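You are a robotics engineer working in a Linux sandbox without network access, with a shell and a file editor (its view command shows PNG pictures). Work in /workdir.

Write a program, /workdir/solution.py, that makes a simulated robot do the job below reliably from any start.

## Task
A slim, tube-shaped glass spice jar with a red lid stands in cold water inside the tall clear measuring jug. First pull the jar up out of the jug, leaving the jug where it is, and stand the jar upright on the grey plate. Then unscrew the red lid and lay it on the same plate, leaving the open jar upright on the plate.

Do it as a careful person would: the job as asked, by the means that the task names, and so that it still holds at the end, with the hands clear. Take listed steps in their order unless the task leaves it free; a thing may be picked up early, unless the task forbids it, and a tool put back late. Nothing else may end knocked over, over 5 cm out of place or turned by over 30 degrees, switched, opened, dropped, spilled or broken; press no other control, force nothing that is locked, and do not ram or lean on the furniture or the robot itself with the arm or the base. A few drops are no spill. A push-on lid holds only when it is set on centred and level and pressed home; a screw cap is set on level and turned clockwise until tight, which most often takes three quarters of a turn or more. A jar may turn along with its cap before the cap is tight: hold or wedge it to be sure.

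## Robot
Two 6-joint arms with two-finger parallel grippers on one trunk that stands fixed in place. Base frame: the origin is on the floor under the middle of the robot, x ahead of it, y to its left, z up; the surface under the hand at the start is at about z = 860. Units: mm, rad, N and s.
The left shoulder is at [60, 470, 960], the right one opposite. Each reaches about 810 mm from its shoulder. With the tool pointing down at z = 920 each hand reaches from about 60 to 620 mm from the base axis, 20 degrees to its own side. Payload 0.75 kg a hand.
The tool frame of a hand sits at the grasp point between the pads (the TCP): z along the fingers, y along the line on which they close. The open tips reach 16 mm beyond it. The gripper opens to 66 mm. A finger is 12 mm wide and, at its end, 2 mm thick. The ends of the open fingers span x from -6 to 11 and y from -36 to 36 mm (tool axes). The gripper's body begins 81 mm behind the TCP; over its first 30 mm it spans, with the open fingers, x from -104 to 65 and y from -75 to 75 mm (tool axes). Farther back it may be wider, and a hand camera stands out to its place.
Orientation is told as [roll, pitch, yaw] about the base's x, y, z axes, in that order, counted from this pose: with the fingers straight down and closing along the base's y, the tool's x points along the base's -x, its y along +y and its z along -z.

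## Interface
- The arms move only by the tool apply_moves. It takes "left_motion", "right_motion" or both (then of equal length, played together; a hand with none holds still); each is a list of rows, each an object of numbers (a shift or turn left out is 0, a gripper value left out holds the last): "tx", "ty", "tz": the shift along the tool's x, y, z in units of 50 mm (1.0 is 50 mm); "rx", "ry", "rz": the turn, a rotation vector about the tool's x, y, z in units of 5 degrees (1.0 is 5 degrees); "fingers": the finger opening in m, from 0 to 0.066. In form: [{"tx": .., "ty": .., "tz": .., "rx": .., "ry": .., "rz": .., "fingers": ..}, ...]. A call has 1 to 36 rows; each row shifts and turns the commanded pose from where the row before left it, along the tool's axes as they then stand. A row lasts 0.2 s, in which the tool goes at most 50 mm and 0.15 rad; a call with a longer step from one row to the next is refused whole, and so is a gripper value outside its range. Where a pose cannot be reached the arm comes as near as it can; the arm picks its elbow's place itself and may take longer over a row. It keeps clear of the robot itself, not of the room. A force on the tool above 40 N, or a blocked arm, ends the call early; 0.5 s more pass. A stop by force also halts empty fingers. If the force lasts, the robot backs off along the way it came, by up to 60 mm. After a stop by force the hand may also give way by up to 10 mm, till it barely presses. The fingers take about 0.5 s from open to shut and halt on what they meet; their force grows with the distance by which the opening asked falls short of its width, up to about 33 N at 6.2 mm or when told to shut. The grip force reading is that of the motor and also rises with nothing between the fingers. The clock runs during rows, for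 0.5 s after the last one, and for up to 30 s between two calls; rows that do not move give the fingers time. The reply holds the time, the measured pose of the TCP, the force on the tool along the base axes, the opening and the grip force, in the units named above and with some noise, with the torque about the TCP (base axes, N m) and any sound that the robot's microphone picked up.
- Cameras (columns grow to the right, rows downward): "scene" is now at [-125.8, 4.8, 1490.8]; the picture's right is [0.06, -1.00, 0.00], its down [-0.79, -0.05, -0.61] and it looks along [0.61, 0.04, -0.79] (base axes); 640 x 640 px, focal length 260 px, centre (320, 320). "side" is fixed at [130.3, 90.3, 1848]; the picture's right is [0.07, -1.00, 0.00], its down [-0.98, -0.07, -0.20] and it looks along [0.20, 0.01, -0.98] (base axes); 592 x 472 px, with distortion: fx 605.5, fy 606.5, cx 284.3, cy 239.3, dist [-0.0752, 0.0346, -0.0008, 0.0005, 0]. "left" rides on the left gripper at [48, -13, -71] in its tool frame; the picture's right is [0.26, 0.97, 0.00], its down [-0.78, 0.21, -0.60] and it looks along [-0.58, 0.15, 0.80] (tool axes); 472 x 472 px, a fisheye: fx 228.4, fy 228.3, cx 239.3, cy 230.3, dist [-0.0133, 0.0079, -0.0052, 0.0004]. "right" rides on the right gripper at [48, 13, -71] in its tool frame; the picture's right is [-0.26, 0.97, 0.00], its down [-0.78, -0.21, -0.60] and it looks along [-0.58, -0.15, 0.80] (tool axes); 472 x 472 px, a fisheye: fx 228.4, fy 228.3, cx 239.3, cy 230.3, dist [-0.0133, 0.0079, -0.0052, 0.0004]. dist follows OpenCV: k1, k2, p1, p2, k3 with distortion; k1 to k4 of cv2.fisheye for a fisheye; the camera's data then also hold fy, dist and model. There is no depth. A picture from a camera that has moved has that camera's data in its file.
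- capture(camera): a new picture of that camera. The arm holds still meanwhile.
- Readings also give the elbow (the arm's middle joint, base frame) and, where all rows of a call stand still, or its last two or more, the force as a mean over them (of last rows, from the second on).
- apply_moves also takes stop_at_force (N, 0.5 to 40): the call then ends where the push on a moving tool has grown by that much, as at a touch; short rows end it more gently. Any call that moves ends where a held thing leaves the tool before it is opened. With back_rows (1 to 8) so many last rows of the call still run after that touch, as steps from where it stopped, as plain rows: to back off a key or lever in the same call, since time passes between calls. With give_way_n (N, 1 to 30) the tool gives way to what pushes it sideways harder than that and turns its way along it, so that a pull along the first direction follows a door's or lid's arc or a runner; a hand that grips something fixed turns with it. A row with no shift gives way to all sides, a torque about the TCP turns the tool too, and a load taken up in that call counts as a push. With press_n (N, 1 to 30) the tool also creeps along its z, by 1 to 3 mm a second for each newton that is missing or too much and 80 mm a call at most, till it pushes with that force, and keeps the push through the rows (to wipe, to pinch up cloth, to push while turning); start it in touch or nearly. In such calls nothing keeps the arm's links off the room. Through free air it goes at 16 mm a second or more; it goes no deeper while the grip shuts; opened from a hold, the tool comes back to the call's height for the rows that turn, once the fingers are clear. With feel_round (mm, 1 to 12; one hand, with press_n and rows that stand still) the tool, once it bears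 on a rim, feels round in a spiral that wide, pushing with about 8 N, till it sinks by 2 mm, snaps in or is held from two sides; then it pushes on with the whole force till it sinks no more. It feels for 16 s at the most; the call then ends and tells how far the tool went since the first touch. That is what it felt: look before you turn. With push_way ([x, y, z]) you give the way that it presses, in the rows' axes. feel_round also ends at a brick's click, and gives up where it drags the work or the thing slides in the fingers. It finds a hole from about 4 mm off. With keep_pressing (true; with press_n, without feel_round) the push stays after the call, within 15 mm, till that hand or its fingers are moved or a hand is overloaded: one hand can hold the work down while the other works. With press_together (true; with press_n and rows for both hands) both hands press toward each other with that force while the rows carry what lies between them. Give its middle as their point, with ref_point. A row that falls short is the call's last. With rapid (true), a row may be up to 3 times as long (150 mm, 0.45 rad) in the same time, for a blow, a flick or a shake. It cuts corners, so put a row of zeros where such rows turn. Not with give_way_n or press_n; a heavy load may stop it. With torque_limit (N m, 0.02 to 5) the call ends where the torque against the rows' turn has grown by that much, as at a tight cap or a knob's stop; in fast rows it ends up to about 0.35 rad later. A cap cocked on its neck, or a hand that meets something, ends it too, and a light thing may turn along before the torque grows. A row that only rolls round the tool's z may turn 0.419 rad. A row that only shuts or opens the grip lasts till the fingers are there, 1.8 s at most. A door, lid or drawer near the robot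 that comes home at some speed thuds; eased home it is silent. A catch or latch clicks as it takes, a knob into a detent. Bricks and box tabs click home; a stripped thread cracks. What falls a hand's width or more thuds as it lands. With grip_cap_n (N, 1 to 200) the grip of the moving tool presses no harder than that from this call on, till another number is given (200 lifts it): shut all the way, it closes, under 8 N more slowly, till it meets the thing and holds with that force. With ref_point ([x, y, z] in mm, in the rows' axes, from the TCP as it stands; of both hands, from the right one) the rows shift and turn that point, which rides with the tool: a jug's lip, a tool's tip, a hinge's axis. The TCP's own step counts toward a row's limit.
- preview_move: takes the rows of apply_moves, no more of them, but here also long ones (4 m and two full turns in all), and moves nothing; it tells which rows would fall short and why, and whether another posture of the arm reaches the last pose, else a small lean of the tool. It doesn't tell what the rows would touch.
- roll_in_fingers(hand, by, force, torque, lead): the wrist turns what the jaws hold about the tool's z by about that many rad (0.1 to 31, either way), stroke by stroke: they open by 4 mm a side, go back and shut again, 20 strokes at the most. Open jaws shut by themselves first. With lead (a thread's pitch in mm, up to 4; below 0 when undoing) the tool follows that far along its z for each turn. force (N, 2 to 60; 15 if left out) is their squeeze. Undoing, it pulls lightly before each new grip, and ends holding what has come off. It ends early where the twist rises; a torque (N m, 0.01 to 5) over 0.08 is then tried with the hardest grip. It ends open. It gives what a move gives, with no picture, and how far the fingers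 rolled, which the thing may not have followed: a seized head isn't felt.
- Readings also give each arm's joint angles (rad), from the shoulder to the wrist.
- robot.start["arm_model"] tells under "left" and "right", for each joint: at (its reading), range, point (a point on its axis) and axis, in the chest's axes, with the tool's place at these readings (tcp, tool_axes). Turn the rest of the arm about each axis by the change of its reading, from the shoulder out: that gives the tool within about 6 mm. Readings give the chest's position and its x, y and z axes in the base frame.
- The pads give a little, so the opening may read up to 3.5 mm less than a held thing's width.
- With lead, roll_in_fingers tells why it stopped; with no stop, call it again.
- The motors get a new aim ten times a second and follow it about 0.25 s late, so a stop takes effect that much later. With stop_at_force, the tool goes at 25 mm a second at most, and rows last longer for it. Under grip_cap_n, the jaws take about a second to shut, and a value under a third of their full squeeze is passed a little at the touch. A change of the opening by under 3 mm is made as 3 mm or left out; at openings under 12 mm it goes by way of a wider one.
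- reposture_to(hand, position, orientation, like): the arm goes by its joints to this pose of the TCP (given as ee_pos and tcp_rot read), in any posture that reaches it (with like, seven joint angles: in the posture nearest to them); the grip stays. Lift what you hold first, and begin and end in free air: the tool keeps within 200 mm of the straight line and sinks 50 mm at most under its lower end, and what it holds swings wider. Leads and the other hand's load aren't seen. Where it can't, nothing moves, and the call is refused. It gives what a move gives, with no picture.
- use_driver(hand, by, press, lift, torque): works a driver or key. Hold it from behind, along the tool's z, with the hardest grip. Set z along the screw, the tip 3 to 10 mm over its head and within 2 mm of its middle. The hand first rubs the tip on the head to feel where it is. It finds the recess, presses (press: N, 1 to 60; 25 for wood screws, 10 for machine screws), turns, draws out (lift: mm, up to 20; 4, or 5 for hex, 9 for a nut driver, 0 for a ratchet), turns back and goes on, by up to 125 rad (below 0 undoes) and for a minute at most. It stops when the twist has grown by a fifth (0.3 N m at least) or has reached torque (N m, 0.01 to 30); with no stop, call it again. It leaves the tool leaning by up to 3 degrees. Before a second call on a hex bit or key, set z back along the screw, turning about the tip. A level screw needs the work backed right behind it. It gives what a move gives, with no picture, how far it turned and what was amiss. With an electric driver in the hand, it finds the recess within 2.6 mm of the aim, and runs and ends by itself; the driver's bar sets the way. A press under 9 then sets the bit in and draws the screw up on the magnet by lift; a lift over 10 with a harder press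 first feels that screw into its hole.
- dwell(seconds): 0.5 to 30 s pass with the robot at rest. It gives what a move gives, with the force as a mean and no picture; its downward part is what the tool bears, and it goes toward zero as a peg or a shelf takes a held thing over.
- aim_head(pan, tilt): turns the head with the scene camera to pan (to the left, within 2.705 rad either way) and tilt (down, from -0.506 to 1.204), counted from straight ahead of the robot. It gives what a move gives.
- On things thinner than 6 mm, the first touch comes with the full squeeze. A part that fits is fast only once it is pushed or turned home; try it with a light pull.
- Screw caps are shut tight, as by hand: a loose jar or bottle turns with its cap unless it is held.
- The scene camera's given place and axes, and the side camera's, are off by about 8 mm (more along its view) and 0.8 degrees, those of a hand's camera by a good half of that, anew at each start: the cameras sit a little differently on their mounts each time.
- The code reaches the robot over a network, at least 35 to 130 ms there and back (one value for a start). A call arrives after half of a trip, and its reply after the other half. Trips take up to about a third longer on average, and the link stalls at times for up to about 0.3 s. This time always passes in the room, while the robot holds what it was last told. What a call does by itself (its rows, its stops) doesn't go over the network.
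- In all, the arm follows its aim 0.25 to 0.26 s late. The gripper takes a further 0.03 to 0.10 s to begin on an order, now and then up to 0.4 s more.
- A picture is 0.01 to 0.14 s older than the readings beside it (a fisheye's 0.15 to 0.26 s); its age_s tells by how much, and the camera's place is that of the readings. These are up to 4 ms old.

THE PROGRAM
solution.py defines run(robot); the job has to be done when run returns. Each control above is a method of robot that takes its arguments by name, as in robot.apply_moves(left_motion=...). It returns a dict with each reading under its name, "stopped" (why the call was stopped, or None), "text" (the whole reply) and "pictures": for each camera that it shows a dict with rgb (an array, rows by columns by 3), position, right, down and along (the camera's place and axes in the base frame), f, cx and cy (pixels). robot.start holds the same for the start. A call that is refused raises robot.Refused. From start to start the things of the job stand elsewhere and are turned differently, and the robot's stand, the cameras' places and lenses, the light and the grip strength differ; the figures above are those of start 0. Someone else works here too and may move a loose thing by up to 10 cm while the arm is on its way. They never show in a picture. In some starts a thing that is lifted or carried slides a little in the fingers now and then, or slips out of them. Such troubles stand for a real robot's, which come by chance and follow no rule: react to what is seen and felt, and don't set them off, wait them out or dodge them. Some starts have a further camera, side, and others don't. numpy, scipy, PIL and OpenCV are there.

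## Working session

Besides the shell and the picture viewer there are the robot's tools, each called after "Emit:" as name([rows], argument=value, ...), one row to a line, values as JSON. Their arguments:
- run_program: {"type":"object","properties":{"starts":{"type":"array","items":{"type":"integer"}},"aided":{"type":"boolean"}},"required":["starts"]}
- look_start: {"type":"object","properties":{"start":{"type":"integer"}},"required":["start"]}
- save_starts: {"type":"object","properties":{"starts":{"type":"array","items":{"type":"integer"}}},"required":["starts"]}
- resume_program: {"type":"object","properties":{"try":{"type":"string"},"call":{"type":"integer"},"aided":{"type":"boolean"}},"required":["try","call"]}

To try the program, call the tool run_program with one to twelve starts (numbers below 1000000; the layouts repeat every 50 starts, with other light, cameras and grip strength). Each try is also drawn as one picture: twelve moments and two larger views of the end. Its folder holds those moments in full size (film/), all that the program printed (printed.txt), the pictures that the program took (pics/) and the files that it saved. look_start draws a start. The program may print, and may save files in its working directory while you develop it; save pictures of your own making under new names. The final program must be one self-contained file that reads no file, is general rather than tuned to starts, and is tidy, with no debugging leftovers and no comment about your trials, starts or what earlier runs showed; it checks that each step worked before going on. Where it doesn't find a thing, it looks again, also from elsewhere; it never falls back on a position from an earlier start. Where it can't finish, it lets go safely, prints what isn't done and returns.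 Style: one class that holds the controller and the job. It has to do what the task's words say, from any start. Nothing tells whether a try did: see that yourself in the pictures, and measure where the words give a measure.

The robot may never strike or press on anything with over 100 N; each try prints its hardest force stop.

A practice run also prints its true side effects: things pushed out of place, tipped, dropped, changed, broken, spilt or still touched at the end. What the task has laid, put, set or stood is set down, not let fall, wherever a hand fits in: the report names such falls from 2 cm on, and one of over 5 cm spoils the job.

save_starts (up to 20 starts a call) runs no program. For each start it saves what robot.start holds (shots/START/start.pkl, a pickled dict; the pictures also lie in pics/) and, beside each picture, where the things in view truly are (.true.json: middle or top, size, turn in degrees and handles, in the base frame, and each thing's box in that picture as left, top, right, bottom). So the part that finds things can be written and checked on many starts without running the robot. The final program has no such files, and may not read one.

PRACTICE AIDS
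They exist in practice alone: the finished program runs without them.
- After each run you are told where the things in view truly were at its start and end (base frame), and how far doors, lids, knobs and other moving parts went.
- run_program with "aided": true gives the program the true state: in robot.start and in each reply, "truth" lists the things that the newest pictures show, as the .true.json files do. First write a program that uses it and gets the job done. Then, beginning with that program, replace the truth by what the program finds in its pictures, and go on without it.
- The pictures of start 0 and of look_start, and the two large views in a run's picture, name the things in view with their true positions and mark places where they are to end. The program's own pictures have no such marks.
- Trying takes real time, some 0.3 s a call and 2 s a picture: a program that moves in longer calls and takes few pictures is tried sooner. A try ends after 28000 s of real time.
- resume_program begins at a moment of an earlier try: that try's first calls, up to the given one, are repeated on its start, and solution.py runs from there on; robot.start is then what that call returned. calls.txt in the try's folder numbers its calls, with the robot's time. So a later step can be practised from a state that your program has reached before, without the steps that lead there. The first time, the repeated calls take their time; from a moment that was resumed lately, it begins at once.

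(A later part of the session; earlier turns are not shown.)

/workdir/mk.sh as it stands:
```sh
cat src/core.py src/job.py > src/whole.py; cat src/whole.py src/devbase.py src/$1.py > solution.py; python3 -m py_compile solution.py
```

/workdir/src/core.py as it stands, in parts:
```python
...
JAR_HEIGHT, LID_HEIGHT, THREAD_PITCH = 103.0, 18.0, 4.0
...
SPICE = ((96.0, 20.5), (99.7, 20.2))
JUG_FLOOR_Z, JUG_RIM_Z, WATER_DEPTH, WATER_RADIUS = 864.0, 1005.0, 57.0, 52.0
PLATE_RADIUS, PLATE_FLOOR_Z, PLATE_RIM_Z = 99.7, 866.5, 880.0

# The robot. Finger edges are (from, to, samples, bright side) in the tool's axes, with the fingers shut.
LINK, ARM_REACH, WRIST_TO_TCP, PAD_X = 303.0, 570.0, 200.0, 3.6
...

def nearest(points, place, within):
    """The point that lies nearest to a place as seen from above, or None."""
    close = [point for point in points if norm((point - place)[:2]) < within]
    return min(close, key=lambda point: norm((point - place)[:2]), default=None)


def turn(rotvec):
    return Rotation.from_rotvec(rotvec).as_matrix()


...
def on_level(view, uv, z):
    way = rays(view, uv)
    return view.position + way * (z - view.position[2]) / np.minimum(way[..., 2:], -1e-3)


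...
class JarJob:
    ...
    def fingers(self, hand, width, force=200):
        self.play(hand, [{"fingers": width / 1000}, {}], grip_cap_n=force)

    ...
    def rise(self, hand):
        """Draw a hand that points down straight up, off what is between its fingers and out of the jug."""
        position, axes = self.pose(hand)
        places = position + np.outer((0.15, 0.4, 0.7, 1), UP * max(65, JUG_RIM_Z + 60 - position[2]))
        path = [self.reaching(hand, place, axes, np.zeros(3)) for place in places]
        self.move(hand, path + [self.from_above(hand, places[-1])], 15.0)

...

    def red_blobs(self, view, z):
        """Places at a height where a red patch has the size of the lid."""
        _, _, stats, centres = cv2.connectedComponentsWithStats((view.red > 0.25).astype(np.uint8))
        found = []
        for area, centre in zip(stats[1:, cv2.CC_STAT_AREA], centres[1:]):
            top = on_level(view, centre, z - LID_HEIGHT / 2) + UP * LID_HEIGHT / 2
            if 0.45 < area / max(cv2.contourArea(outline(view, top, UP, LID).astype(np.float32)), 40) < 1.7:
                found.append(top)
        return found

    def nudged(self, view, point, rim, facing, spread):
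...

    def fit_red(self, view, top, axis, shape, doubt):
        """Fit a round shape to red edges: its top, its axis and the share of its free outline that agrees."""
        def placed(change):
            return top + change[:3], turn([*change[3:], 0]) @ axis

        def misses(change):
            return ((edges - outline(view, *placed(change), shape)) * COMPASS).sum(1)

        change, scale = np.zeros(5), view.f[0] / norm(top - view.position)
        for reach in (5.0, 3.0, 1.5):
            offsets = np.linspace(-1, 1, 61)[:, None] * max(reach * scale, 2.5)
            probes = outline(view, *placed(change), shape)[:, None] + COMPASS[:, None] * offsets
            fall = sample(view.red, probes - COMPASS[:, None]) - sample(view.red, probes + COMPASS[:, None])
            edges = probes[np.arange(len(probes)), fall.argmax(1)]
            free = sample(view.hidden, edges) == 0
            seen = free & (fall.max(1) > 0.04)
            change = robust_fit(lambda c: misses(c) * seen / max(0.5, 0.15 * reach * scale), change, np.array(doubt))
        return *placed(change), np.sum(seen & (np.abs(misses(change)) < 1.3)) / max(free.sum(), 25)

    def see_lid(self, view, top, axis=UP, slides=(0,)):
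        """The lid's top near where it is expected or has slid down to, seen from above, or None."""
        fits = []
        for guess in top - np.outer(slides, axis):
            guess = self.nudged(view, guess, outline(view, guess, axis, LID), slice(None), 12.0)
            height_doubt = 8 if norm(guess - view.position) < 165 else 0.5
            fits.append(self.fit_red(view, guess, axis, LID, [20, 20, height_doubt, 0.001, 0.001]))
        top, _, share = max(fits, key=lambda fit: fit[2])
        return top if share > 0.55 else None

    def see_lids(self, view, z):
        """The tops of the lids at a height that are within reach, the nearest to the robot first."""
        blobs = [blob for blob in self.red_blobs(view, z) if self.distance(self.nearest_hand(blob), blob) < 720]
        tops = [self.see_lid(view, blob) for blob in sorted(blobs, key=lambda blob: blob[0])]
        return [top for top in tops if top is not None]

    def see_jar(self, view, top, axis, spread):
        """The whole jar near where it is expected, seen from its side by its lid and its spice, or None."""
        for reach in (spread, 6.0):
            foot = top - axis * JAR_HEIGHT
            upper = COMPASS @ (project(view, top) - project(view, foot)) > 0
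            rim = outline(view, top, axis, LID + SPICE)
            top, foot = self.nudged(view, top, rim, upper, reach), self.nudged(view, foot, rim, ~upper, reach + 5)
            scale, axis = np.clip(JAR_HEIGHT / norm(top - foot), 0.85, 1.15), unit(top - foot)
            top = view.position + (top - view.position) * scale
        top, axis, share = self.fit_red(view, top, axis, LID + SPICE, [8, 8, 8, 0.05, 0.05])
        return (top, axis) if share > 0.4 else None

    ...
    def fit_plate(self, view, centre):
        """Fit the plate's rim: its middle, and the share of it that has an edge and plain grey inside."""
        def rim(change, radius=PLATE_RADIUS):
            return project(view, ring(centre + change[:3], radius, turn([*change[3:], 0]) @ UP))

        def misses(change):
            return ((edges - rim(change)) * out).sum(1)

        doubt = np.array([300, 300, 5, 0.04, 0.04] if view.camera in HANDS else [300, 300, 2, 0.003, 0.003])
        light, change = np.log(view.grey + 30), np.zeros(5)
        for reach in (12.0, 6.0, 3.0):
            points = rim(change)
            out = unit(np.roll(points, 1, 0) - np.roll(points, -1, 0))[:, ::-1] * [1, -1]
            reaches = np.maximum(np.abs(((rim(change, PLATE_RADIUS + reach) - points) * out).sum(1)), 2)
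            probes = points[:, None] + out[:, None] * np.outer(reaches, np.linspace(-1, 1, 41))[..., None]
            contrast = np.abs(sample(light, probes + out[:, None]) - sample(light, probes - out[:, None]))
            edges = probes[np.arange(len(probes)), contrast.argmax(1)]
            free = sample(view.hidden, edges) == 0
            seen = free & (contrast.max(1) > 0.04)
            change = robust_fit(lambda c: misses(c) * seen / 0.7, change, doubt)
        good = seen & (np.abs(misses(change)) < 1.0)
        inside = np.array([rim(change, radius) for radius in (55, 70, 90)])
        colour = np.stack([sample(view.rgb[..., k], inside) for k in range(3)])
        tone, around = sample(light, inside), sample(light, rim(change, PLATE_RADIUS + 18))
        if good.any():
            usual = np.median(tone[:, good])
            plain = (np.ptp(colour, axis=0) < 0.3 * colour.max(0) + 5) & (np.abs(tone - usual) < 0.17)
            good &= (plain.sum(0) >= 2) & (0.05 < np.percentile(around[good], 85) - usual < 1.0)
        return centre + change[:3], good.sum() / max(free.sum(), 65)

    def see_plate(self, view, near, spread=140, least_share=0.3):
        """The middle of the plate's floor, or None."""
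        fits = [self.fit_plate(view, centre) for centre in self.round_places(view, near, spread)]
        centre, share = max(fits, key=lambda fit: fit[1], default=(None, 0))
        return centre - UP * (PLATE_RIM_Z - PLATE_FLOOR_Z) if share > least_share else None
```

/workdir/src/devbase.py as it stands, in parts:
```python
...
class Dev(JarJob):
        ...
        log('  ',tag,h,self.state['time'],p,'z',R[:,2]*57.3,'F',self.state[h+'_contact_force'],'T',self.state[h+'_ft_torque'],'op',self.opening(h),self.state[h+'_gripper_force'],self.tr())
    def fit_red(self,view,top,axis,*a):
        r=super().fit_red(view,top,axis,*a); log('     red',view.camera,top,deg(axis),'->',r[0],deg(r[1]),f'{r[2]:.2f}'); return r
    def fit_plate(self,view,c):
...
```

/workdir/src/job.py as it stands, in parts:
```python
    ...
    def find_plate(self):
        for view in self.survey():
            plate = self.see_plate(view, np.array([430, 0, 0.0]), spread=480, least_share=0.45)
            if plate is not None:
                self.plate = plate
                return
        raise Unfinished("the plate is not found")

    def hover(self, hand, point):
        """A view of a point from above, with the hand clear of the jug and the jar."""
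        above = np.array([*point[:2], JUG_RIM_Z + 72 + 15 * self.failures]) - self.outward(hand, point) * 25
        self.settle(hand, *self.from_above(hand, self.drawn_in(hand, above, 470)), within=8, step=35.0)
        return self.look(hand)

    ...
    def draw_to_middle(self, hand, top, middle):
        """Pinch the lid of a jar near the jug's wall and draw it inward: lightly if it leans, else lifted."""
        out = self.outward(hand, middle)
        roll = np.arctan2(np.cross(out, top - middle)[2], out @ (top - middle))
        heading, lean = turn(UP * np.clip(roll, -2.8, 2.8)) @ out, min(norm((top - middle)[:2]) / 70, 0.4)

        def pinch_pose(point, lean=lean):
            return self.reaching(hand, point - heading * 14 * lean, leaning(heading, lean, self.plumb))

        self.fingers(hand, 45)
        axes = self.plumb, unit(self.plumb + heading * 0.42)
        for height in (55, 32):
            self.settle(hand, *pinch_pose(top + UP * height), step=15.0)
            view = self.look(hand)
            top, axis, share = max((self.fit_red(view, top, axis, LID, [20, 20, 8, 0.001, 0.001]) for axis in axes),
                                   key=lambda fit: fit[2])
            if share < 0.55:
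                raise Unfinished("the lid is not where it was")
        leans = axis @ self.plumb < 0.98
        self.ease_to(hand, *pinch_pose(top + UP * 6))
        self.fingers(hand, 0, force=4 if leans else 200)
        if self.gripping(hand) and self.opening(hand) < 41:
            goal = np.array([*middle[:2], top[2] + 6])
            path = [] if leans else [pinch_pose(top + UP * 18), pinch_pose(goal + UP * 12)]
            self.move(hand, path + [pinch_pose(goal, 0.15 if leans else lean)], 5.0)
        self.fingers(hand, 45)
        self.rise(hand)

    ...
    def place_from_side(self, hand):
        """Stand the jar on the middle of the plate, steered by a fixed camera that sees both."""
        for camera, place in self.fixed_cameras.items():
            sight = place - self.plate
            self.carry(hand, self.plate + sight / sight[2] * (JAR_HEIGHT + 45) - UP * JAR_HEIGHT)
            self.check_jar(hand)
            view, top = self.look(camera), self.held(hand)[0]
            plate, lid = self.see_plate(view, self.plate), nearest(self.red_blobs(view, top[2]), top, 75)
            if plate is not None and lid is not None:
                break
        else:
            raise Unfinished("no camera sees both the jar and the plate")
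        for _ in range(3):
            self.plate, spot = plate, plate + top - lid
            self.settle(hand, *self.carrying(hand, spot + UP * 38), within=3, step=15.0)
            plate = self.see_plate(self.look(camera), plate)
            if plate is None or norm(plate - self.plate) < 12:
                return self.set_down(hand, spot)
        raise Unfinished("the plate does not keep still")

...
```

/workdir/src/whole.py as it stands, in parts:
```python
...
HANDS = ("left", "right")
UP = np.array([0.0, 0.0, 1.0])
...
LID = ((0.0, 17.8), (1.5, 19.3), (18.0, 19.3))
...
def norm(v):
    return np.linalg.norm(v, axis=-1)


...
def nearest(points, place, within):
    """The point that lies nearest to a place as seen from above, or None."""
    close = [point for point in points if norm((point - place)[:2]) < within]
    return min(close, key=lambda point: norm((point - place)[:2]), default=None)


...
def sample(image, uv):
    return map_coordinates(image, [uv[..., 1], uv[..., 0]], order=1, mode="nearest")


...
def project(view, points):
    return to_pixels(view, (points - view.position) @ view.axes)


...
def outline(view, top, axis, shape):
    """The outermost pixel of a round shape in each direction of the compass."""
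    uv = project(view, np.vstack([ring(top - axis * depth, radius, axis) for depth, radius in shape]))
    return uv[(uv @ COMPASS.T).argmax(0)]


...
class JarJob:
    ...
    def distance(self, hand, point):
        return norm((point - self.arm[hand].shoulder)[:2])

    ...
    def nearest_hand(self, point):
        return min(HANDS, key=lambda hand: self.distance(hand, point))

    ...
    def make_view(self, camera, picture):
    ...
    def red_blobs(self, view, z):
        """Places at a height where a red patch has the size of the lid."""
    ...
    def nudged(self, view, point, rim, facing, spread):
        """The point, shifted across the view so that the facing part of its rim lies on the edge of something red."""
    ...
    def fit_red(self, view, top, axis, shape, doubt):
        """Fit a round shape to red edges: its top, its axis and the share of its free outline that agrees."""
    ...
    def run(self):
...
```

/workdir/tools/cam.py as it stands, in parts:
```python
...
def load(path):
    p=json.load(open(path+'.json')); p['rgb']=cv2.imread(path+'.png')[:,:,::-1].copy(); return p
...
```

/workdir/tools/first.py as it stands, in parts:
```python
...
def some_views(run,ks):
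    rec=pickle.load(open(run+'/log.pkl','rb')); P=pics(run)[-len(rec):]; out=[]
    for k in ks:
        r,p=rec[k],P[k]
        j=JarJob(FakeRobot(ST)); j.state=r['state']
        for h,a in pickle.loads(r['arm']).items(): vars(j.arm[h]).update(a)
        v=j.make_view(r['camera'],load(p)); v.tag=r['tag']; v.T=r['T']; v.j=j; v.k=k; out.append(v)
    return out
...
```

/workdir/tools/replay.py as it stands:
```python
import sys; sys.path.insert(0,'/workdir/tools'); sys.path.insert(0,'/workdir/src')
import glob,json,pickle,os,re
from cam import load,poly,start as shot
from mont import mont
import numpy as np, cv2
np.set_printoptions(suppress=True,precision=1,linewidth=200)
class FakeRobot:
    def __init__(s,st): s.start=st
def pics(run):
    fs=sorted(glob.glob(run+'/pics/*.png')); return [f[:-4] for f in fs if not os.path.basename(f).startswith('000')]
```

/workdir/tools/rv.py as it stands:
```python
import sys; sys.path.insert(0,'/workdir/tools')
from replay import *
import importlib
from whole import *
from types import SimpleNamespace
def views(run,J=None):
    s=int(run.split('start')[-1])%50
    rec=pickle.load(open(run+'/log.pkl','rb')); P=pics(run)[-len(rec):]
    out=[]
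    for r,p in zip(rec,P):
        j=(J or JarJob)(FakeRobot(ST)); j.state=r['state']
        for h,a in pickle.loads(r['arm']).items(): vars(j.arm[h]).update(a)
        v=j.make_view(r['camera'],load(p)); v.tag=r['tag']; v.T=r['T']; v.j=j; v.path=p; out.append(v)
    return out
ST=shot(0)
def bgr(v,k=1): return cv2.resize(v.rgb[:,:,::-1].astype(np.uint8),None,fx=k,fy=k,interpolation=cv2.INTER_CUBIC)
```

```bash
cd /workdir && sed -n '/MARK test3/,$p' runs/025_start2/log.txt | cut -c1-200 | head -34; sed -n '/MARK test0/,$p' runs/025_start8/log.txt | cut -c1-200 | head -24
```

```text
== MARK test3 call 127 t 226.1
  look #32 scene lid [524 226 958] t20 y-166 | jar [511 217 916] t20 y-166
     red scene [544.  219.  967.7] [0. 0.] -> [548.8 220.3 967.6] [0. 0.] 0.60
   settle l [ 481.7  254.5 1077. ] [-1.2  1.4 -1.2] lead [-1.7 -2.5 -7.4]
  look #33 left lid [524 226 958] t20 y-166 | jar [511 217 916] t20 y-166
     red left [524.6 222.9 967.5] [0. 0.] -> [524.9 222.8 966.5] [0. 0.] 0.70
   settle l [ 528.   221.1 1035.1] [0.8 0.2 1.3] lead [-2.5 -2.6 -8.7]
  look #34 left lid [524 226 958] t20 y-166 | jar [511 217 916] t20 y-166
     red left [524.6 224.7 966.5] [0. 0.] -> [525.2 224.6 964.3] [0. 0.] 0.85
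     water [-24. -15. -57.]
   settle l [ 523.2  223.5 1020.7] [-0.3 -0.5  0.5] lead [-2.2 -2.2 -9.2]
  look #35 left lid [524 225 958] t20 y-165 | jar [511 217 916] t20 y-165
     red left [525.2 224.6 964.3] [-1.5  0. ] -> [526.6 225.5 963.8] [-1.5  0. ] 0.60
     red left [525.2 224.6 964.3] [17.9 11.3] -> [527.4 225.9 967.1] [17.9 11.3] 0.98
   settle l [ 525.4  224.7 1000.5] [-0.   0.4 -0.5] lead [-2.2 -2.5 -8.6]
  look #36 left lid [524 225 958] t20 y-165 | jar [511 217 916] t20 y-165
     red left [527.4 225.9 967.1] [-1.5  0. ] -> [524.8 224.3 963.6] [-1.5 -0. ] 0.60
     red left [527.4 225.9 967.1] [17.9 11.3] -> [526.9 225.7 967. ] [17.9 11.3] 0.93
   ease l [524.8 224.5 974.5] [-0.7 -2.7  1.2] [-1.2 -2.2 -1.3] [-0.7 -0.8 -3. ] lead [-0.2  2.4 -9.9]
   rise left 248.3 [502.2 216.1 969.6] z [  8.9   5.1 -56.4] F [-2.9, 3.5, -2.4] T [-0.09, -0.14, -0.06] op 44.9 0.1 lid [526 227 942] t47 y-156 | jar [498 210 911] t47 y-156
   settle l [ 502.8  207.8 1035.4] [ 1.9  5.4 -1.6] [-0.3 -0.5 -0.4] lead [-1.8 -2.5 -8. ]
  look #37 left lid [526 227 942] t47 y-156 | jar [498 210 911] t47 y-156
     red left [513.6 224.2 964.7] [0. 0.] -> [528.8 224.1 940.4] [-0.  0.] 0.33
UNFINISHED Unfinished('the jar is not seen in the jug') centre_in_jug < run
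   rise left 258.5 [ 502.   207.  1034.3] z [  4.9  -3.  -57. ] F [3.8, -2.0, 6.2] T [-0.03, 0.02, 0.04] op 44.9 0.1 lid [526 227 942] t47 y-156 | jar [498 210 911] t47 y-156
  look #38 scene lid [526 227 942] t47 y-156 | jar [498 210 911] t47 y-156
     red scene [527.2 212.3 964.1] [0. 0.] -> [519.8 210.9 964.1] [-0.  0.] 0.48
  look #39 side lid [526 227 942] t47 y-156 | jar [498 210 911] t47 y-156
     red side [530.5 241.3 966.4] [0. 0.] -> [529.4 240.  966.1] [-0. -0.] 0.50
   settle l [ 342.7  217.6 1150. ] [-1.5  0.5 -0.9] lead [-0.3 -3.  -7.1]
  look #40 left lid [526 227 942] t47 y-156 | jar [498 210 911] t47 y-156
     red left [511.5 218.6 962.7] [0. 0.] -> [508.1 219.1 962.7] [-0.  0.] 0.28
   settle r [ 342.7 -217.6 1150. ] [-1.8  0.9  2.8] lead [ 1.8 -0.9 -2.8]
  look #41 right lid [526 227 942] t47 y-156 | jar [498 210 911] t47 y-156
== MARK test0 call 32 t 67.0
  look #7 scene lid [417  33 957] t24 y-131 | jar [431  46 916] t24 y-131
     red scene [421.6  37.  967. ] [0. 0.] -> [420.6  38.2 966.9] [ 0. -0.] 0.83
     red scene [ 567.5 -178.4  965.4] [0. 0.] -> [ 575.  -183.6  965.4] [0. 0.] 0.27
   settle l [ 363.6  106.5 1077. ] [ 0.7  3.1 -7.1] lead [-0.2 -0.4 -7.4]
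  look #8 left lid [417  33 957] t24 y-131 | jar [431  46 916] t24 y-131
     red left [421.2  46.9 967.6] [0. 0.] -> [422.8  45.1 967. ] [ 0. -0.] 0.42
     red left [508.9  -0.9 966.2] [0. 0.] -> [509.3  -1.8 966.3] [ 0. -0.] 0.55
     red left [586.3 -60.8 956.2] [0. 0.] -> [585.4 -59.5 956.3] [0. 0.] 0.22
   rise left 70.0 [ 364.3  109.6 1069.9] z [  0.3  -0.2 -57.3] F [1.2, -1.6, 4.8] T [-0.14, 0.04, -0.03] op 65.8 0.1 lid [417  33 957] t24 y-131 | jar [431  46 916] t24 y-131
  look #9 side lid [417  33 957] t24 y-131 | jar [431  46 916] t24 y-131
     red side [425.4  28.2 967. ] [0. 0.] -> [425.1  26.6 967. ] [-0. -0.] 0.73
     red side [ 647.8 -254.8  966.8] [0. 0.] -> [ 648.  -258.6  966.8] [-0. -0.] 0.32
   settle l [ 361.   104.4 1077. ] [ 0.1 -1.1 -1.3] lead [-0.3  0.7 -6.1]
  look #10 left lid [417  33 957] t24 y-131 | jar [431  46 916] t24 y-131
     red left [421.9  46.3 967. ] [0. 0.] -> [423.4  44.6 966.3] [ 0. -0.] 0.45
     red left [509.8  -3.1 967.8] [0. 0.] -> [510.9  -4.2 967.7] [ 0. -0.] 0.37
     red left [579.6 -78.7 957.7] [0. 0.] -> [583.3 -83.7 957.7] [ 0. -0.] 0.25
   rise left 78.9 [ 361.1  103.3 1075.7] z [ -0.4   0.3 -57.3] F [-6.8, 8.4, -2.7] T [-0.31, -0.16, 0.05] op 65.8 0.1 lid [417  33 957] t24 y-131 | jar [431  46 916] t24 y-131
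   settle l [ 342.7  217.6 1150. ] [-0.3  1.6 -1. ] lead [-0.  -0.9 -5.1]
  look #11 left lid [417  33 957] t24 y-131 | jar [431  46 916] t24 y-131
     red left [416.1  60.9 967.9] [0. 0.] -> [414.9  57.7 967.7] [ 0. -0.] 0.64
     red left [512.4  26.2 966.8] [0. 0.] -> [513.9  24.1 966.7] [0. 0.] 0.52
   settle l [ 369.   111.1 1077. ] [ 0.7 -0.6  0. ] lead [-0.8 -0.4 -5.1]
```

```bash
cd /workdir && cat tools/first.py | head -40; cat > /tmp/t1.py <<'E'
import sys,glob; sys.path.insert(0,'tools'); sys.path.insert(0,'src')
from rv import *
np.set_printoptions(precision=1,suppress=True)
from multiprocessing import Pool
def job(run):
    out=[]
    for i,v in enumerate(views(run)):
        j=v.j
        if 'lid' not in v.T or not v.tag.startswith(('test','stand_jar')): continue
        if any(a.load for a in j.arm.values()): continue
        t=np.array(v.T['lid']['centre'],float)
        if t[2]>975: continue
        for b in j.red_blobs(v,967.):
            if j.distance(j.nearest_hand(b),b)>720: continue
            g=j.nudged(v,b,outline(v,b,UP,LID),slice(None),12.)
            hd=8 if norm(g-v.position)<165 else .5
            a=j.fit_red(v,g,UP,LID,[20,20,hd,.001,.001]); c=j.fit_red(v,g,UP,LID,[20,20,hd,.4,.4])
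            true=norm((b-t)[:2])<45
            out.append((run[-12:],i,v.camera,true,v.T['lid']['tilt'],round(a[2],2),round(c[2],2),np.degrees(np.arccos(c[1][2])).round(),(c[0]-t).round()))
    return out
with Pool(8) as p:
    R=sum(p.map(job,glob.glob('runs/025*')+glob.glob('runs/018*')+glob.glob('runs/015*')),[])
for r in R:
    if r[3] and r[5]<.65: print(r)
print('false',sorted([(r[5],r[6]) for r in R if not r[3]],key=lambda x:-x[1])[:25],sum(not r[3] for r in R))
E
python3 /tmp/t1.py 2>&1 | sed 's/np.float64//g; s/np.True_/T/; s/array//'
```

```text
import sys; sys.path[:0]=['/workdir/tools','/workdir/src']
from rv import *
import glob,os
def some_views(run,ks):
    rec=pickle.load(open(run+'/log.pkl','rb')); P=pics(run)[-len(rec):]; out=[]
    for k in ks:
        r,p=rec[k],P[k]
        j=JarJob(FakeRobot(ST)); j.state=r['state']
        for h,a in pickle.loads(r['arm']).items(): vars(j.arm[h]).update(a)
        v=j.make_view(r['camera'],load(p)); v.tag=r['tag']; v.T=r['T']; v.j=j; v.k=k; out.append(v)
    return out
def first_hand(run,n=2):
    rec=pickle.load(open(run+'/log.pkl','rb')); k=[i for i,r in enumerate(rec) if r['camera'] in HANDS][:n]
    return some_views(run,k)
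('s/025_start8', 8, 'left', T, 24, (0.42), (0.63), (30.0), ([ 3., 10., 10.]))
('s/025_start8', 10, 'left', T, 24, (0.45), (0.63), (29.0), ([4., 9., 9.]))
('s/025_start8', 11, 'left', T, 24, (0.64), (0.73), (34.0), ([-7., 25., 11.]))
('s/025_start8', 12, 'left', T, 24, (0.43), (0.57), (23.0), ([10., 13.,  9.]))
('s/025_start8', 15, 'left', T, 24, (0.48), (0.65), (34.0), ([ 2., 11., 10.]))
('s/025_start8', 16, 'right', T, 24, (0.57), (0.65), (20.0), ([ -7., -12.,   9.]))
('s/025_start8', 17, 'left', T, 24, (0.53), (0.63), (13.0), ([10., 10., 10.]))
('s/025_start8', 18, 'left', T, 24, (0.38), (0.62), (22.0), ([ 7., 30., 10.]))
('s/025_start8', 20, 'left', T, 24, (0.48), (0.6), (29.0), ([ 5.,  9., 10.]))
('s/025_start8', 22, 'left', T, 24, (0.42), (0.63), (30.0), ([ 4., 10., 10.]))
('s/025_start8', 24, 'left', T, 24, (0.43), (0.53), (16.0), ([ 9., 11., 10.]))
('s/025_start8', 25, 'left', T, 24, (0.31), (0.72), (35.0), ([-7., 25., 10.]))
('s/025_start8', 28, 'left', T, 24, (0.47), (0.65), (32.0), ([ 2., 11., 10.]))
('s/025_start8', 29, 'right', T, 24, (0.47), (0.63), (27.0), ([ -8., -10.,   9.]))
('s/025_start8', 30, 'left', T, 24, (0.45), (0.63), (23.0), ([ 7., 32.,  9.]))
('s/025_start8', 32, 'left', T, 24, (0.45), (0.6), (28.0), ([ 5.,  9., 10.]))
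('s/025_start2', 7, 'left', T, 19, (0.55), (0.62), (15.0), ([-1.,  0.,  8.]))
('s/025_start2', 11, 'left', T, 19, (0.62), (1.0), (18.0), ([-2.,  2.,  6.]))
('s/025_start2', 12, 'left', T, 19, (0.47), (1.0), (19.0), ([-1.,  1.,  7.]))
('s/025_start2', 32, 'scene', T, 20, (0.6), (0.98), (23.0), ([22., -5., 10.]))
('s/025_start2', 35, 'left', T, 20, (0.62), (0.98), (19.0), ([3., 1., 9.]))
('s/025_start2', 36, 'left', T, 20, (0.47), (1.0), (19.0), ([3., 1., 9.]))
('s/025_start2', 37, 'left', T, 47, (0.33), (1.0), (45.0), ([9., 2., 2.]))
('s/025_start2', 38, 'scene', T, 47, (0.48), (0.48), (38.0), ([  6., -11.,  22.]))
('s/025_start2', 39, 'side', T, 47, (0.5), (0.7), (11.0), ([ 3., 13., 24.]))
('s/025_start2', 40, 'left', T, 47, (0.28), (0.87), (49.0), ([-1., -2., 21.]))
('s/025_start2', 42, 'left', T, 47, (0.41), (0.97), (42.0), ([13., -2., 20.]))
('s/025_start2', 44, 'left', T, 47, (0.4), (0.68), (47.0), ([ 4., -1., 21.]))
('018_start258', 2, 'left', T, 0, (0.48), (0.67), (16.0), ([5., 8., 9.]))
('018_start258', 4, 'left', T, 0, (0.53), (0.57), (15.0), ([ 7., 10.,  9.]))
('018_start258', 5, 'left', T, 0, (0.53), (0.62), (14.0), ([ 3., 21.,  9.]))
('018_start258', 6, 'left', T, 0, (0.47), (0.67), (17.0), ([3., 9., 9.]))
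false [((0.5), (0.93)), ((0.4), (0.87)), ((0.4), (0.87)), ((0.65), (0.78)), ((0.48), (0.78)), ((0.33), (0.77)), ((0.52), (0.73)), ((0.35), (0.73)), ((0.75), (0.73)), ((0.43), (0.72)), ((0.62), (0.72)), ((0.37), (0.72)), ((0.63), (0.71)), ((0.65), (0.7)), ((0.5), (0.7)), ((0.48), (0.68)), ((0.45), (0.68)), ((0.35), (0.68)), ((0.38), (0.68)), ((0.67), (0.68)), ((0.58), (0.68)), ((0.48), (0.67)), ((0.68), (0.67)), ((0.36), (0.67)), ((0.55), (0.65))] 122
```

```bash
cd /workdir && cat > /tmp/t2.py <<'E'
import sys,glob; sys.path.insert(0,'tools'); sys.path.insert(0,'src')
from first import *
ims=[]
for run,k in (('runs/025_start8',8),('runs/018_start258',2),('runs/018_start258',4)):
    v=some_views(run,[k])[0]; j=v.j; t=np.array(v.T['lid']['centre'],float)
    b=nearest(j.red_blobs(v,967.),t,60); g=j.nudged(v,b,outline(v,b,UP,LID),slice(None),12.)
    top,ax,s=j.fit_red(v,g,UP,LID,[20,20,8 if norm(g-v.position)<165 else .5,.001,.001]); print(norm(g-v.position),s)
    c=project(v,top).astype(int); K=5; r=45
    a=bgr(v,K); m=cv2.cvtColor(cv2.resize(np.clip(v.red*400,0,255).astype(np.uint8),None,fx=K,fy=K,interpolation=cv2.INTER_CUBIC),cv2.COLOR_GRAY2BGR)
    for u in outline(v,top,ax,LID): cv2.circle(m,tuple(((u+.5)*K).astype(int).tolist()),2,(0,255,0),-1)
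    sl=np.s_[(c[1]-r)*K:(c[1]+r)*K,(c[0]-r)*K:(c[0]+r)*K]
    ims.append(np.vstack([a[sl],m[sl]]))
cv2.imwrite('out/m.png',np.hstack(ims))
E
python3 /tmp/t2.py; grep -n "look\|settle" runs/018_start258/log.txt | head -16 | cut -c1-150
```

```text
218.73621850832896 0.4166666666666667
224.82027159212913 0.48333333333333334
224.54543971963645 0.5333333333333333
5:  look #0 scene lid [440  59 958] t0 y-90 | jar [440  59 914] t0 y-90
7:  look #1 scene lid [440  59 958] t0 y-90 | jar [440  59 914] t0 y-90
9:   settle l [ 384.9  125.4 1077. ] [0.1 2.6 2.5] lead [-0.1 -2.6 -2.5]
10:  look #2 left lid [440  59 958] t0 y-90 | jar [440  59 914] t0 y-90
15:  look #3 side lid [440  59 958] t0 y-90 | jar [440  59 914] t0 y-90
17:   settle l [ 385.3  125.8 1077. ] [-0.2 -0.4  3.5] lead [ 0.1 -2.2 -6. ]
18:  look #4 left lid [440  59 958] t0 y-90 | jar [440  59 914] t0 y-90
22:   settle l [ 342.7  217.6 1150. ] [-2.1  0.4 -0.4] lead [ 2.2 -2.6 -5.6]
23:  look #5 left lid [440  59 958] t0 y-90 | jar [440  59 914] t0 y-90
26:   settle l [ 398.1  138.4 1077. ] [ 3.1 -1.7 -0.5] lead [-0.9 -0.9 -5.1]
27:  look #6 left lid [440  59 958] t0 y-90 | jar [440  59 914] t0 y-90
32:   settle r [ 342.7 -217.6 1150. ] [-1.8 -1.3  7.1] lead [ 1.8  1.3 -7.1]
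33:  look #7 right lid [440  59 958] t0 y-90 | jar [440  59 914] t0 y-90
36:   settle l [ 372.2  113.9 1077. ] [-2.1  0.6  0.8] lead [ 1.2 -1.5 -5.9]
37:  look #8 left lid [440  59 958] t0 y-90 | jar [440  59 914] t0 y-90
40:   settle l [ 448.4   65.7 1035.8] [1.4 0.8 2.1] lead [-0.2 -2.3 -8. ]
```

View /workdir/out/m.png

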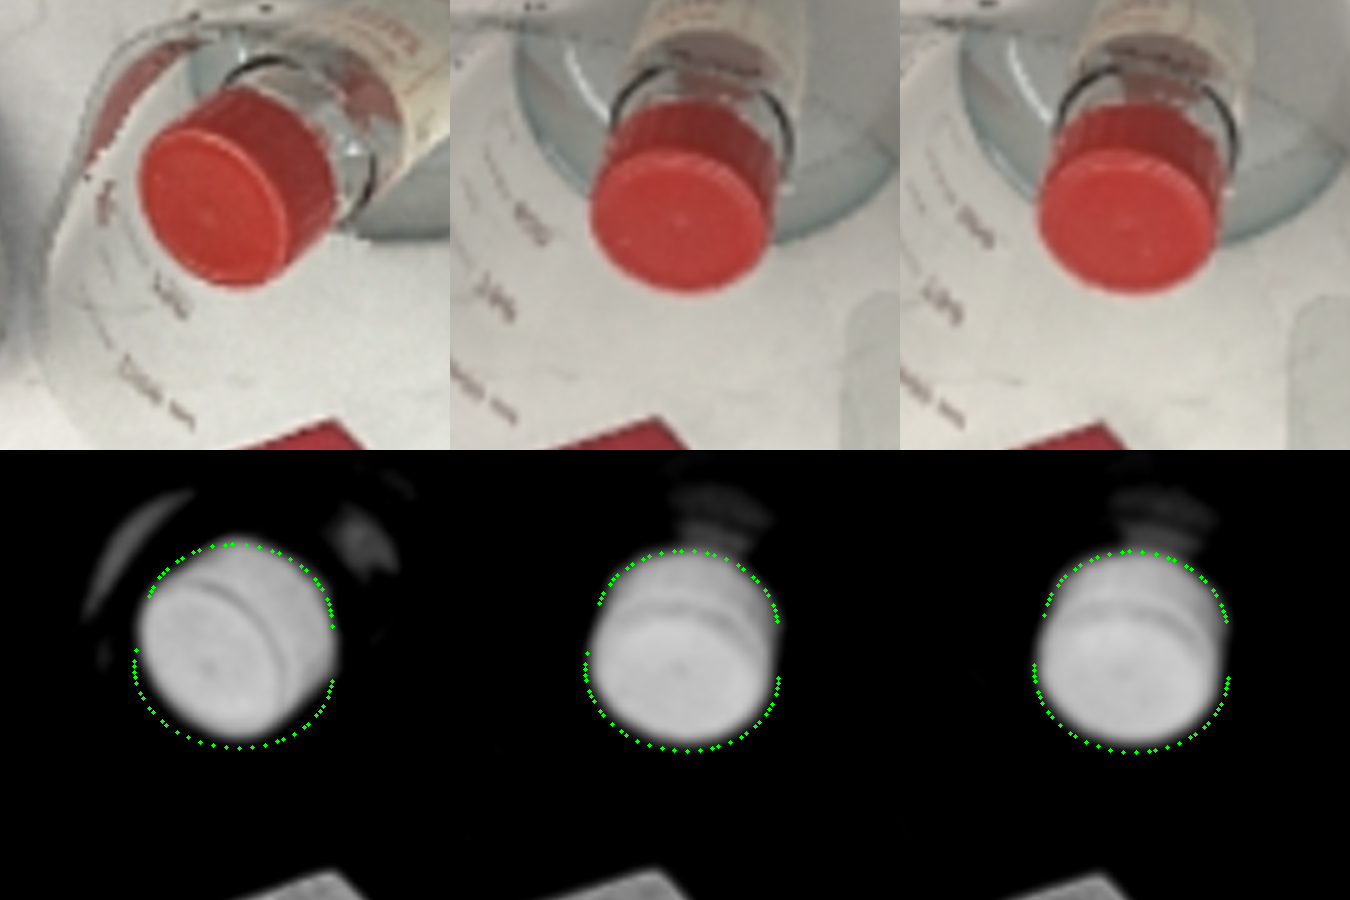

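```bash
cd /workdir && cat > /tmp/t1.py <<'E'
import sys,glob; sys.path.insert(0,'tools'); sys.path.insert(0,'src')
from rv import *
np.set_printoptions(precision=2,suppress=True,linewidth=200)
from multiprocessing import Pool
def job(run):
    out=[]
    try: V=views(run)
    except Exception as e: print(run,e); return []
    for i,v in enumerate(V):
        j=v.j
        if 'lid' not in v.T or not v.tag.startswith(('test','stand_jar')): continue
        if any(a.load for a in j.arm.values()): continue
        t=np.array(v.T['lid']['centre'],float)
        if t[2]>975: continue
        for b in j.red_blobs(v,967.):
            if j.distance(j.nearest_hand(b),b)>720: continue
            g=j.nudged(v,b,outline(v,b,UP,LID),slice(None),12.)
            f=[j.fit_red(v,g,UP,LID,d) for d in ([20,20,.5,.001,.001],[20,20,8,.001,.001],[20,20,8,.4,.4])]
            o=outline(v,f[2][0],f[2][1],LID); c=o.mean(0)
            ins=np.concatenate([sample(v.red,c+(o-c)*k) for k in (.2,.5,.75)]); outs=sample(v.red,c+(o-c)*1.3)
            true=norm((b-t)[:2])<45
            out.append([true,v.camera in HANDS,v.T['lid']['tilt'],norm(g-v.position),f[0][2],f[1][2],f[2][2],np.percentile(ins,10),np.median(ins),np.median(outs),f[2][0][2]-967,int(run.split('start')[1]),i])
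    return out
with Pool(8) as p:
    R=np.array(sum(p.map(job,glob.glob('runs/025*')+glob.glob('runs/018*')+glob.glob('runs/016*')+glob.glob('runs/015*')+glob.glob('runs/013*')),[]),float)
np.save('/tmp/R.npy',R)
for name,m in (('true hand',(R[:,0]==1)&(R[:,1]==1)),('true fixed',(R[:,0]==1)&(R[:,1]==0)),('false hand',(R[:,0]==0)&(R[:,1]==1)),('false fixed',(R[:,0]==0)&(R[:,1]==0))):
    print(name,m.sum()); print(np.percentile(R[m][:,3:11],[0,2,10,50,90,98,100],axis=0))
E
python3 /tmp/t1.py 2>&1
```

```text
true hand 276
[[ 75.95   0.25   0.33   0.72   0.07   0.3    0.   -40.65]
 [ 81.4    0.4    0.54   0.78   0.25   0.32   0.   -19.93]
 [ 92.1    0.48   0.75   0.83   0.35   0.4    0.    -9.45]
 [140.31   0.85   0.88   0.92   0.41   0.44   0.    -1.71]
 [230.37   0.97   0.98   1.     0.45   0.5    0.03   1.26]
 [321.73   1.     1.     1.     0.5    0.54   0.04   2.57]
 [409.84   1.     1.     1.     0.53   0.57   0.05   7.09]]
true fixed 83
[[550.92   0.48   0.52   0.78   0.19   0.26   0.   -24.85]
 [624.62   0.56   0.72   0.84   0.23   0.27   0.   -24.52]
 [738.84   0.72   0.85   0.95   0.27   0.36   0.   -22.25]
 [776.04   0.93   1.     1.     0.37   0.47   0.   -17.32]
 [850.5    1.     1.     1.     0.43   0.49   0.02  -8.3 ]
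 [870.33   1.     1.     1.     0.45   0.49   0.03  -4.14]
 [875.05   1.     1.     1.     0.46   0.49   0.03  -2.5 ]]
false hand 165
[[164.04   0.     0.     0.     0.     0.     0.   -24.5 ]
 [191.93   0.     0.     0.     0.     0.     0.   -14.52]
 [204.49   0.     0.     0.     0.     0.     0.01  -7.56]
 [295.14   0.35   0.43   0.53   0.2    0.27   0.07   2.38]
 [385.8    0.61   0.64   0.78   0.3    0.36   0.15  13.28]
 [506.34   0.72   0.75   0.95   0.33   0.41   0.19  17.64]
 [510.98   0.8    0.86   0.97   0.36   0.42   0.28  19.86]]
false fixed 38
[[ 810.37    0.      0.      0.      0.      0.      0.    -20.34]
 [ 810.39    0.      0.      0.      0.      0.      0.    -19.87]
 [ 845.23    0.15    0.15    0.18    0.      0.03    0.    -12.84]
 [ 896.84    0.3     0.3     0.46    0.02    0.13    0.08   -0.88]
 [1017.27    0.5     0.48    0.62    0.21    0.25    0.13    8.41]
 [1020.11    0.57    0.57    0.71    0.23    0.28    0.2    11.11]
 [1020.13    0.62    0.62    0.93    0.24    0.28    0.2    12.95]]
```

```bash
cd /workdir && python3 - <<'E'
import numpy as np
np.set_printoptions(precision=2,suppress=True,linewidth=200)
R=np.load('/tmp/R.npy'); T=R[:,0]==1
old=np.where(R[:,3]<165,R[:,5],R[:,4])>.55
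for name,ok in (('old',old),('loose.7',R[:,6]>.7),('loose+out',(R[:,6]>.7)&(R[:,9]<.06)),('loose+out+in',(R[:,6]>.7)&(R[:,8]-4*R[:,9]>.15)),):
    print(name,'missed',(T&~ok).sum(),'false',(~T&ok).sum())
ok=(R[:,6]>.7)&(R[:,8]-4*R[:,9]>.15)
print(R[~T&ok]); print(R[T&~ok])
E
```

```text
old missed 27 false 24
loose.7 missed 0 false 42
loose+out missed 0 false 17
loose+out+in missed 0 false 10
[[  0.     1.    24.   396.13   0.52   0.48   0.72   0.32   0.34   0.04   1.24   8.    11.  ]
 [  0.     1.     0.   223.14   0.36   0.4    0.94   0.32   0.34   0.02   4.92 101.     6.  ]
 [  0.     1.     0.   294.89   0.5    0.48   0.97   0.29   0.35   0.04  -1.26 258.    10.  ]
 [  0.     1.     0.   280.65   0.62   0.62   0.75   0.2    0.32   0.02   3.35 258.    12.  ]
 [  0.     1.     0.   218.7    0.53   0.53   0.79   0.29   0.33   0.02  15.87 101.     5.  ]
 [  0.     1.     0.   293.77   0.58   0.65   0.95   0.22   0.32   0.     7.03  39.     6.  ]
 [  0.     1.     0.   215.14   0.63   0.62   0.77   0.     0.28   0.     8.04  14.     6.  ]
 [  0.     1.     0.   311.36   0.43   0.57   0.78   0.28   0.31   0.04  -4.22  39.     5.  ]
 [  0.     1.     0.   295.46   0.48   0.73   0.92   0.2    0.32   0.01   5.03  39.     6.  ]
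 [  0.     1.     0.   301.04   0.55   0.67   0.75   0.17   0.26   0.02  -0.98   5.     5.  ]]
[]
```

```bash
cd /workdir && python3 - <<'E'
c=open('src/core.py').read()
a=c.index("    def see_lid(self"); b=c.index("    def see_jar(")
c=c[:a]+'''    def see_lid(self, view, top, axis=UP, slides=(0,)):
        """The top of a lid close to the hand, near where it is expected or has slid down to, or None."""
        guesses = [self.nudged(view, guess, outline(view, guess, axis, LID), slice(None), 12.0)
                   for guess in top - np.outer(slides, axis)]
        top, _, share = max((self.fit_red(view, guess, axis, LID, 8) for guess in guesses), key=lambda fit: fit[2])
        return top if share > 0.55 else None

    def spot_lid(self, view, place, within):
        """The top of the lid at about the height of a place, within a distance of it, or None."""
        best, best_contrast = None, 0.15
        for blob in self.red_blobs(view, place, within):
            guess = self.nudged(view, blob, outline(view, blob, UP, LID), slice(None), 12.0)
            top, axis, share = self.fit_red(view, guess, UP, LID, 8, sway=0.4)
            rim = outline(view, top, axis, LID)
            inside, outside = (np.median(sample(view.red, rim + (rim - rim.mean(0)) * gap)) for gap in (-0.4, 0.3))
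            if share > 0.7 and inside - 4 * outside > best_contrast:
                best, best_contrast = guess, inside - 4 * outside
        if best is not None:
            return self.fit_red(view, best, UP, LID, 8 if norm(best - view.position) < 165 else 0.5)[0]

'''+c[b:]
c=c.replace('''    def red_blobs(self, view, z):
        """Places at a height where a red patch has the size of the lid."""''','''    def red_blobs(self, view, place, within):
        """Places at the height of a given one where a red patch has the size of the lid, the nearest first."""''')
c=c.replace('''            top = on_level(view, centre, z - LID_HEIGHT / 2) + UP * LID_HEIGHT / 2
            if 0.45 < area / max(cv2.contourArea(outline(view, top, UP, LID).astype(np.float32)), 40) < 1.7:
                found.append(top)
        return found
''','''            top = on_level(view, centre, place[2] - LID_HEIGHT / 2) + UP * LID_HEIGHT / 2
            if norm(top - place) < within and self.distance(self.nearest_hand(top), top) < 720:
                if 0.45 < area / max(cv2.contourArea(outline(view, top, UP, LID).astype(np.float32)), 40) < 1.7:
                    found.append(top)
        return sorted(found, key=lambda top: norm(top - place))
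''')
c=c.replace("def fit_red(self, view, top, axis, shape, doubt):","def fit_red(self, view, top, axis, shape, height_doubt, sway=0.001):")
c=c.replace('''        change, scale = np.zeros(5), view.f[0] / norm(top - view.position)
        for reach in (5.0, 3.0, 1.5):''','''        change, scale = np.zeros(5), view.f[0] / norm(top - view.position)
        doubt = np.array([20, 20, height_doubt, sway, sway] if shape is LID else [8, 8, height_doubt, sway, sway])
        for reach in (5.0, 3.0, 1.5):''')
c=c.replace("change, np.array(doubt))","change, doubt)")
c=c.replace("self.fit_red(view, top, axis, LID + SPICE, [8, 8, 8, 0.05, 0.05])","self.fit_red(view, top, axis, LID + SPICE, 8, sway=0.05)")
a=c.index("def nearest(points"); b=c.index("def turn(rotvec")
c=c[:a]+c[b:]
open('src/core.py','w').write(c)
E
grep -n "nearest(\|see_lids\|red_blobs\|fit_red" src/core.py src/job.py
```

```text
src/core.py:380:    def red_blobs(self, view, place, within):
src/core.py:403:    def fit_red(self, view, top, axis, shape, height_doubt, sway=0.001):
src/core.py:427:        top, _, share = max((self.fit_red(view, guess, axis, LID, 8) for guess in guesses), key=lambda fit: fit[2])
src/core.py:433:        for blob in self.red_blobs(view, place, within):
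src/core.py:435:            top, axis, share = self.fit_red(view, guess, UP, LID, 8, sway=0.4)
src/core.py:441:            return self.fit_red(view, best, UP, LID, 8 if norm(best - view.position) < 165 else 0.5)[0]
src/core.py:452:        top, axis, share = self.fit_red(view, top, axis, LID + SPICE, 8, sway=0.05)
src/job.py:33:            for guess in self.see_lids(view, z):
src/job.py:35:                top = nearest(self.see_lids(self.hover(hand, guess), z), guess, 150)
src/job.py:147:            top, axis, share = max((self.fit_red(view, top, axis, LID, [20, 20, 8, 0.001, 0.001]) for axis in axes),
src/job.py:166:            top = nearest(self.see_lids(view, top[2]), top, 150)
src/job.py:271:            plate, lid = self.see_plate(view, self.plate), nearest(self.red_blobs(view, top[2]), top, 75)
src/job.py:288:        top = nearest(self.see_lids(view, self.plate[2] + height), self.plate, 48)
src/job.py:409:        lid = nearest(self.see_lids(view, self.plate[2] + LID_HEIGHT), self.plate, 60)
```

```bash
cd /workdir && python3 - <<'E'
c=open('src/core.py').read()
c=c.replace("np.array([20, 20, height_doubt, sway, sway] if shape is LID else [8, 8, height_doubt, sway, sway])","np.array([12, 12, height_doubt, sway, sway])")
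c=c.replace("PLATE_RADIUS, PLATE_FLOOR_Z, PLATE_RIM_Z = 99.7, 866.5, 880.0\n","PLATE_RADIUS, PLATE_FLOOR_Z, PLATE_RIM_Z = 99.7, 866.5, 880.0\nWORK_AREA, WORK_RADIUS = np.array([430.0, 0.0, 0.0]), 480.0\n")
open('src/core.py','w').write(c)
j=open('src/job.py').read()
j=j.replace("self.see_plate(view, np.array([430, 0, 0.0]), spread=480, least_share=0.45)","self.see_plate(view, WORK_AREA, WORK_RADIUS, least_share=0.45)")
j=j.replace('''            for guess in self.see_lids(view, z):
                hand = self.worker if self.lid_off else self.nearest_hand(guess)
                top = nearest(self.see_lids(self.hover(hand, guess), z), guess, 150)
''','''            guess = self.spot_lid(view, WORK_AREA + UP * z, WORK_RADIUS)
            if guess is not None:
                hand = self.worker if self.lid_off else self.nearest_hand(guess)
                top = self.spot_lid(self.hover(hand, guess), guess, 150)
''')
j=j.replace('''            top, axis, share = max((self.fit_red(view, top, axis, LID, [20, 20, 8, 0.001, 0.001]) for axis in axes),
                                   key=lambda fit: fit[2])
''','''            top, axis, share = max((self.fit_red(view, top, axis, LID, 8) for axis in axes), key=lambda fit: fit[2])
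''')
j=j.replace("top = nearest(self.see_lids(view, top[2]), top, 150)","top = self.spot_lid(view, top, 150)")
j=j.replace('''            plate, lid = self.see_plate(view, self.plate), nearest(self.red_blobs(view, top[2]), top, 75)
            if plate is not None and lid is not None:
''','''            plate, lids = self.see_plate(view, self.plate), self.red_blobs(view, top, 75)
            if plate is not None and lids:
''')
j=j.replace("plate, plate + top - lid\n","plate, plate + top - lids[0]\n")
j=j.replace("nearest(self.see_lids(view, self.plate[2] + height), self.plate, 48)","self.spot_lid(view, self.plate + UP * height, 48)")
j=j.replace("nearest(self.see_lids(view, self.plate[2] + LID_HEIGHT), self.plate, 60)","self.spot_lid(view, self.plate + UP * LID_HEIGHT, 60)")
j=j.replace("for height in (55, 32):","for height in (55, 32, 22):")
j=j.replace("        self.fingers(hand, 45)\n        axes =","        self.fingers(hand, 46)\n        axes =").replace("        self.fingers(hand, 45)\n        self.rise(hand)","        self.fingers(hand, 46)\n        self.rise(hand)")
open('src/job.py','w').write(j)
d=open('src/devbase.py').read()
d=d.replace("def fit_red(self,view,top,axis,*a):\n        r=super().fit_red(view,top,axis,*a)","def fit_red(self,view,top,axis,*a,**k):\n        r=super().fit_red(view,top,axis,*a,**k)")
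open('src/devbase.py','w').write(d)
E
sh mk.sh full; cat tools/reg.py; cat tools/replay.py | head -40; ls shots | wc -l
```

```text
import sys; sys.path.insert(0,'/workdir/tools')
from rv import *
import re,glob
from multiprocessing import Pool
def nums(s): return np.array([float(x) for x in re.findall(r'-?\d+\.?\d*(?:e-?\d+)?',s)])
def red_calls(run):
    out=[];k=None
    for l in open(run+'/log.txt'):
        m=re.match(r'\s+look #(\d+)',l)
        if m: k=int(m.group(1))
        m=re.match(r'\s+red (\w+) (\[.*?\]) (\[.*?\]) -> (\[.*?\]) (\[.*?\]) (.*)',l)
        if m:
            a=np.radians(nums(m.group(3))); out.append((k,nums(m.group(2)),np.r_[a,np.sqrt(1-a@a)],nums(m.group(4)),float(m.group(6))))
    return out
import sys; sys.path.insert(0,'/workdir/tools'); sys.path.insert(0,'/workdir/src')
import glob,json,pickle,os,re
from cam import load,poly,start as shot
from mont import mont
import numpy as np, cv2
np.set_printoptions(suppress=True,precision=1,linewidth=200)
class FakeRobot:
    def __init__(s,st): s.start=st
def pics(run):
    fs=sorted(glob.glob(run+'/pics/*.png')); return [f[:-4] for f in fs if not os.path.basename(f).startswith('000')]
40
```

```bash
cd /workdir && cat > /tmp/t3.py <<'E'
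import sys,glob,time; sys.path.insert(0,'tools'); sys.path.insert(0,'src')
from rv import *
from multiprocessing import Pool
def shotjob(s):
    st=shot(s); j=JarJob(FakeRobot(st)); out=[]
    for cam in j.fixed_cameras:
        v=j.make_view(cam,st['pictures'][cam])
        tj=json.load(open(glob.glob(f'shots/{s}/pics/*{cam}.true.json')[0])); T={t['name']:t for t in (tj if isinstance(tj,list) else tj['things'])}
        t0=time.time(); g=j.spot_lid(v,WORK_AREA+UP*967,WORK_RADIUS)
        out.append((s,cam,None if g is None else g.round(),T.get('lid',{}).get('centre'),time.time()-t0))
    return out
def runjob(run):
    out=[]
    for i,v in enumerate(views(run)):
        j=v.j
        if 'lid' not in v.T or any(a.load for a in j.arm.values()): continue
        t=np.array(v.T['lid']['centre'],float)
        if t[2]>975: continue
        z=t[2]+9
        g=j.spot_lid(v,WORK_AREA+UP*z,WORK_RADIUS)
        if g is None or norm((g-t)[:2])>32: out.append((run,i,v.camera,v.tag,None if g is None else g.round(),t,norm(t-v.position).round()))
        else: out.append(None)
    return out
with Pool(8) as p:
    R=sum(p.map(shotjob,range(40)),[])
    for r in R:
        if r[2] is None or r[3] is None or np.hypot(*(r[2]-r[3])[:2])>35: print(r)
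    print(len(R),max(r[4] for r in R))
    R=sum(p.map(runjob,glob.glob('runs/025*')+glob.glob('runs/018*')+glob.glob('runs/015*')),[])
    print(len(R))
    for r in R:
        if r: print(*r)
E
python3 /tmp/t3.py 2>&1 | tail -60
```

```text
(0, 'scene', None, [381.0, 200.0, 958.0], 0.4199960231781006)
(1, 'side', None, [440.0, 190.0, 958.0], 0.0011210441589355469)
(2, 'side', None, [490.0, 214.0, 958.0], 0.22359156608581543)
(5, 'scene', None, [408.0, 100.0, 958.0], 0.7101736068725586)
(10, 'scene', array([480., 202., 967.]), [440.0, 191.0, 958.0], 0.7044250965118408)
(15, 'side', None, [438.0, 100.0, 958.0], 0.033350229263305664)
(21, 'side', None, [390.0, 82.0, 958.0], 0.003281831741333008)
(22, 'scene', None, [410.0, 150.0, 958.0], 0.8113601207733154)
(22, 'side', None, [410.0, 150.0, 958.0], 0.03224539756774902)
(24, 'side', None, [440.0, 113.0, 958.0], 0.0036411285400390625)
(31, 'scene', None, [490.0, 166.0, 958.0], 0.5264627933502197)
80 5.031861066818237
301
runs/025_start8 13 right test0 None [417.  33. 957.] 414.0
runs/025_start8 26 right test0 None [417.  33. 957.] 406.0
runs/025_start2 5 scene test0 None [469. 242. 958.] 831.0
runs/025_start2 38 scene test3 None [526. 227. 942.] 879.0
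runs/025_start2 41 right test3 None [526. 227. 942.] 590.0
runs/025_start2 43 right test3 None [526. 227. 942.] 468.0
runs/025_start2 45 right test3 None [526. 227. 942.] 493.0
runs/025_start39 22 left test1 None [406.  36. 958.] 118.0
runs/015_start21 18 right unscrew None [ 342. -220.  961.] 87.0
```

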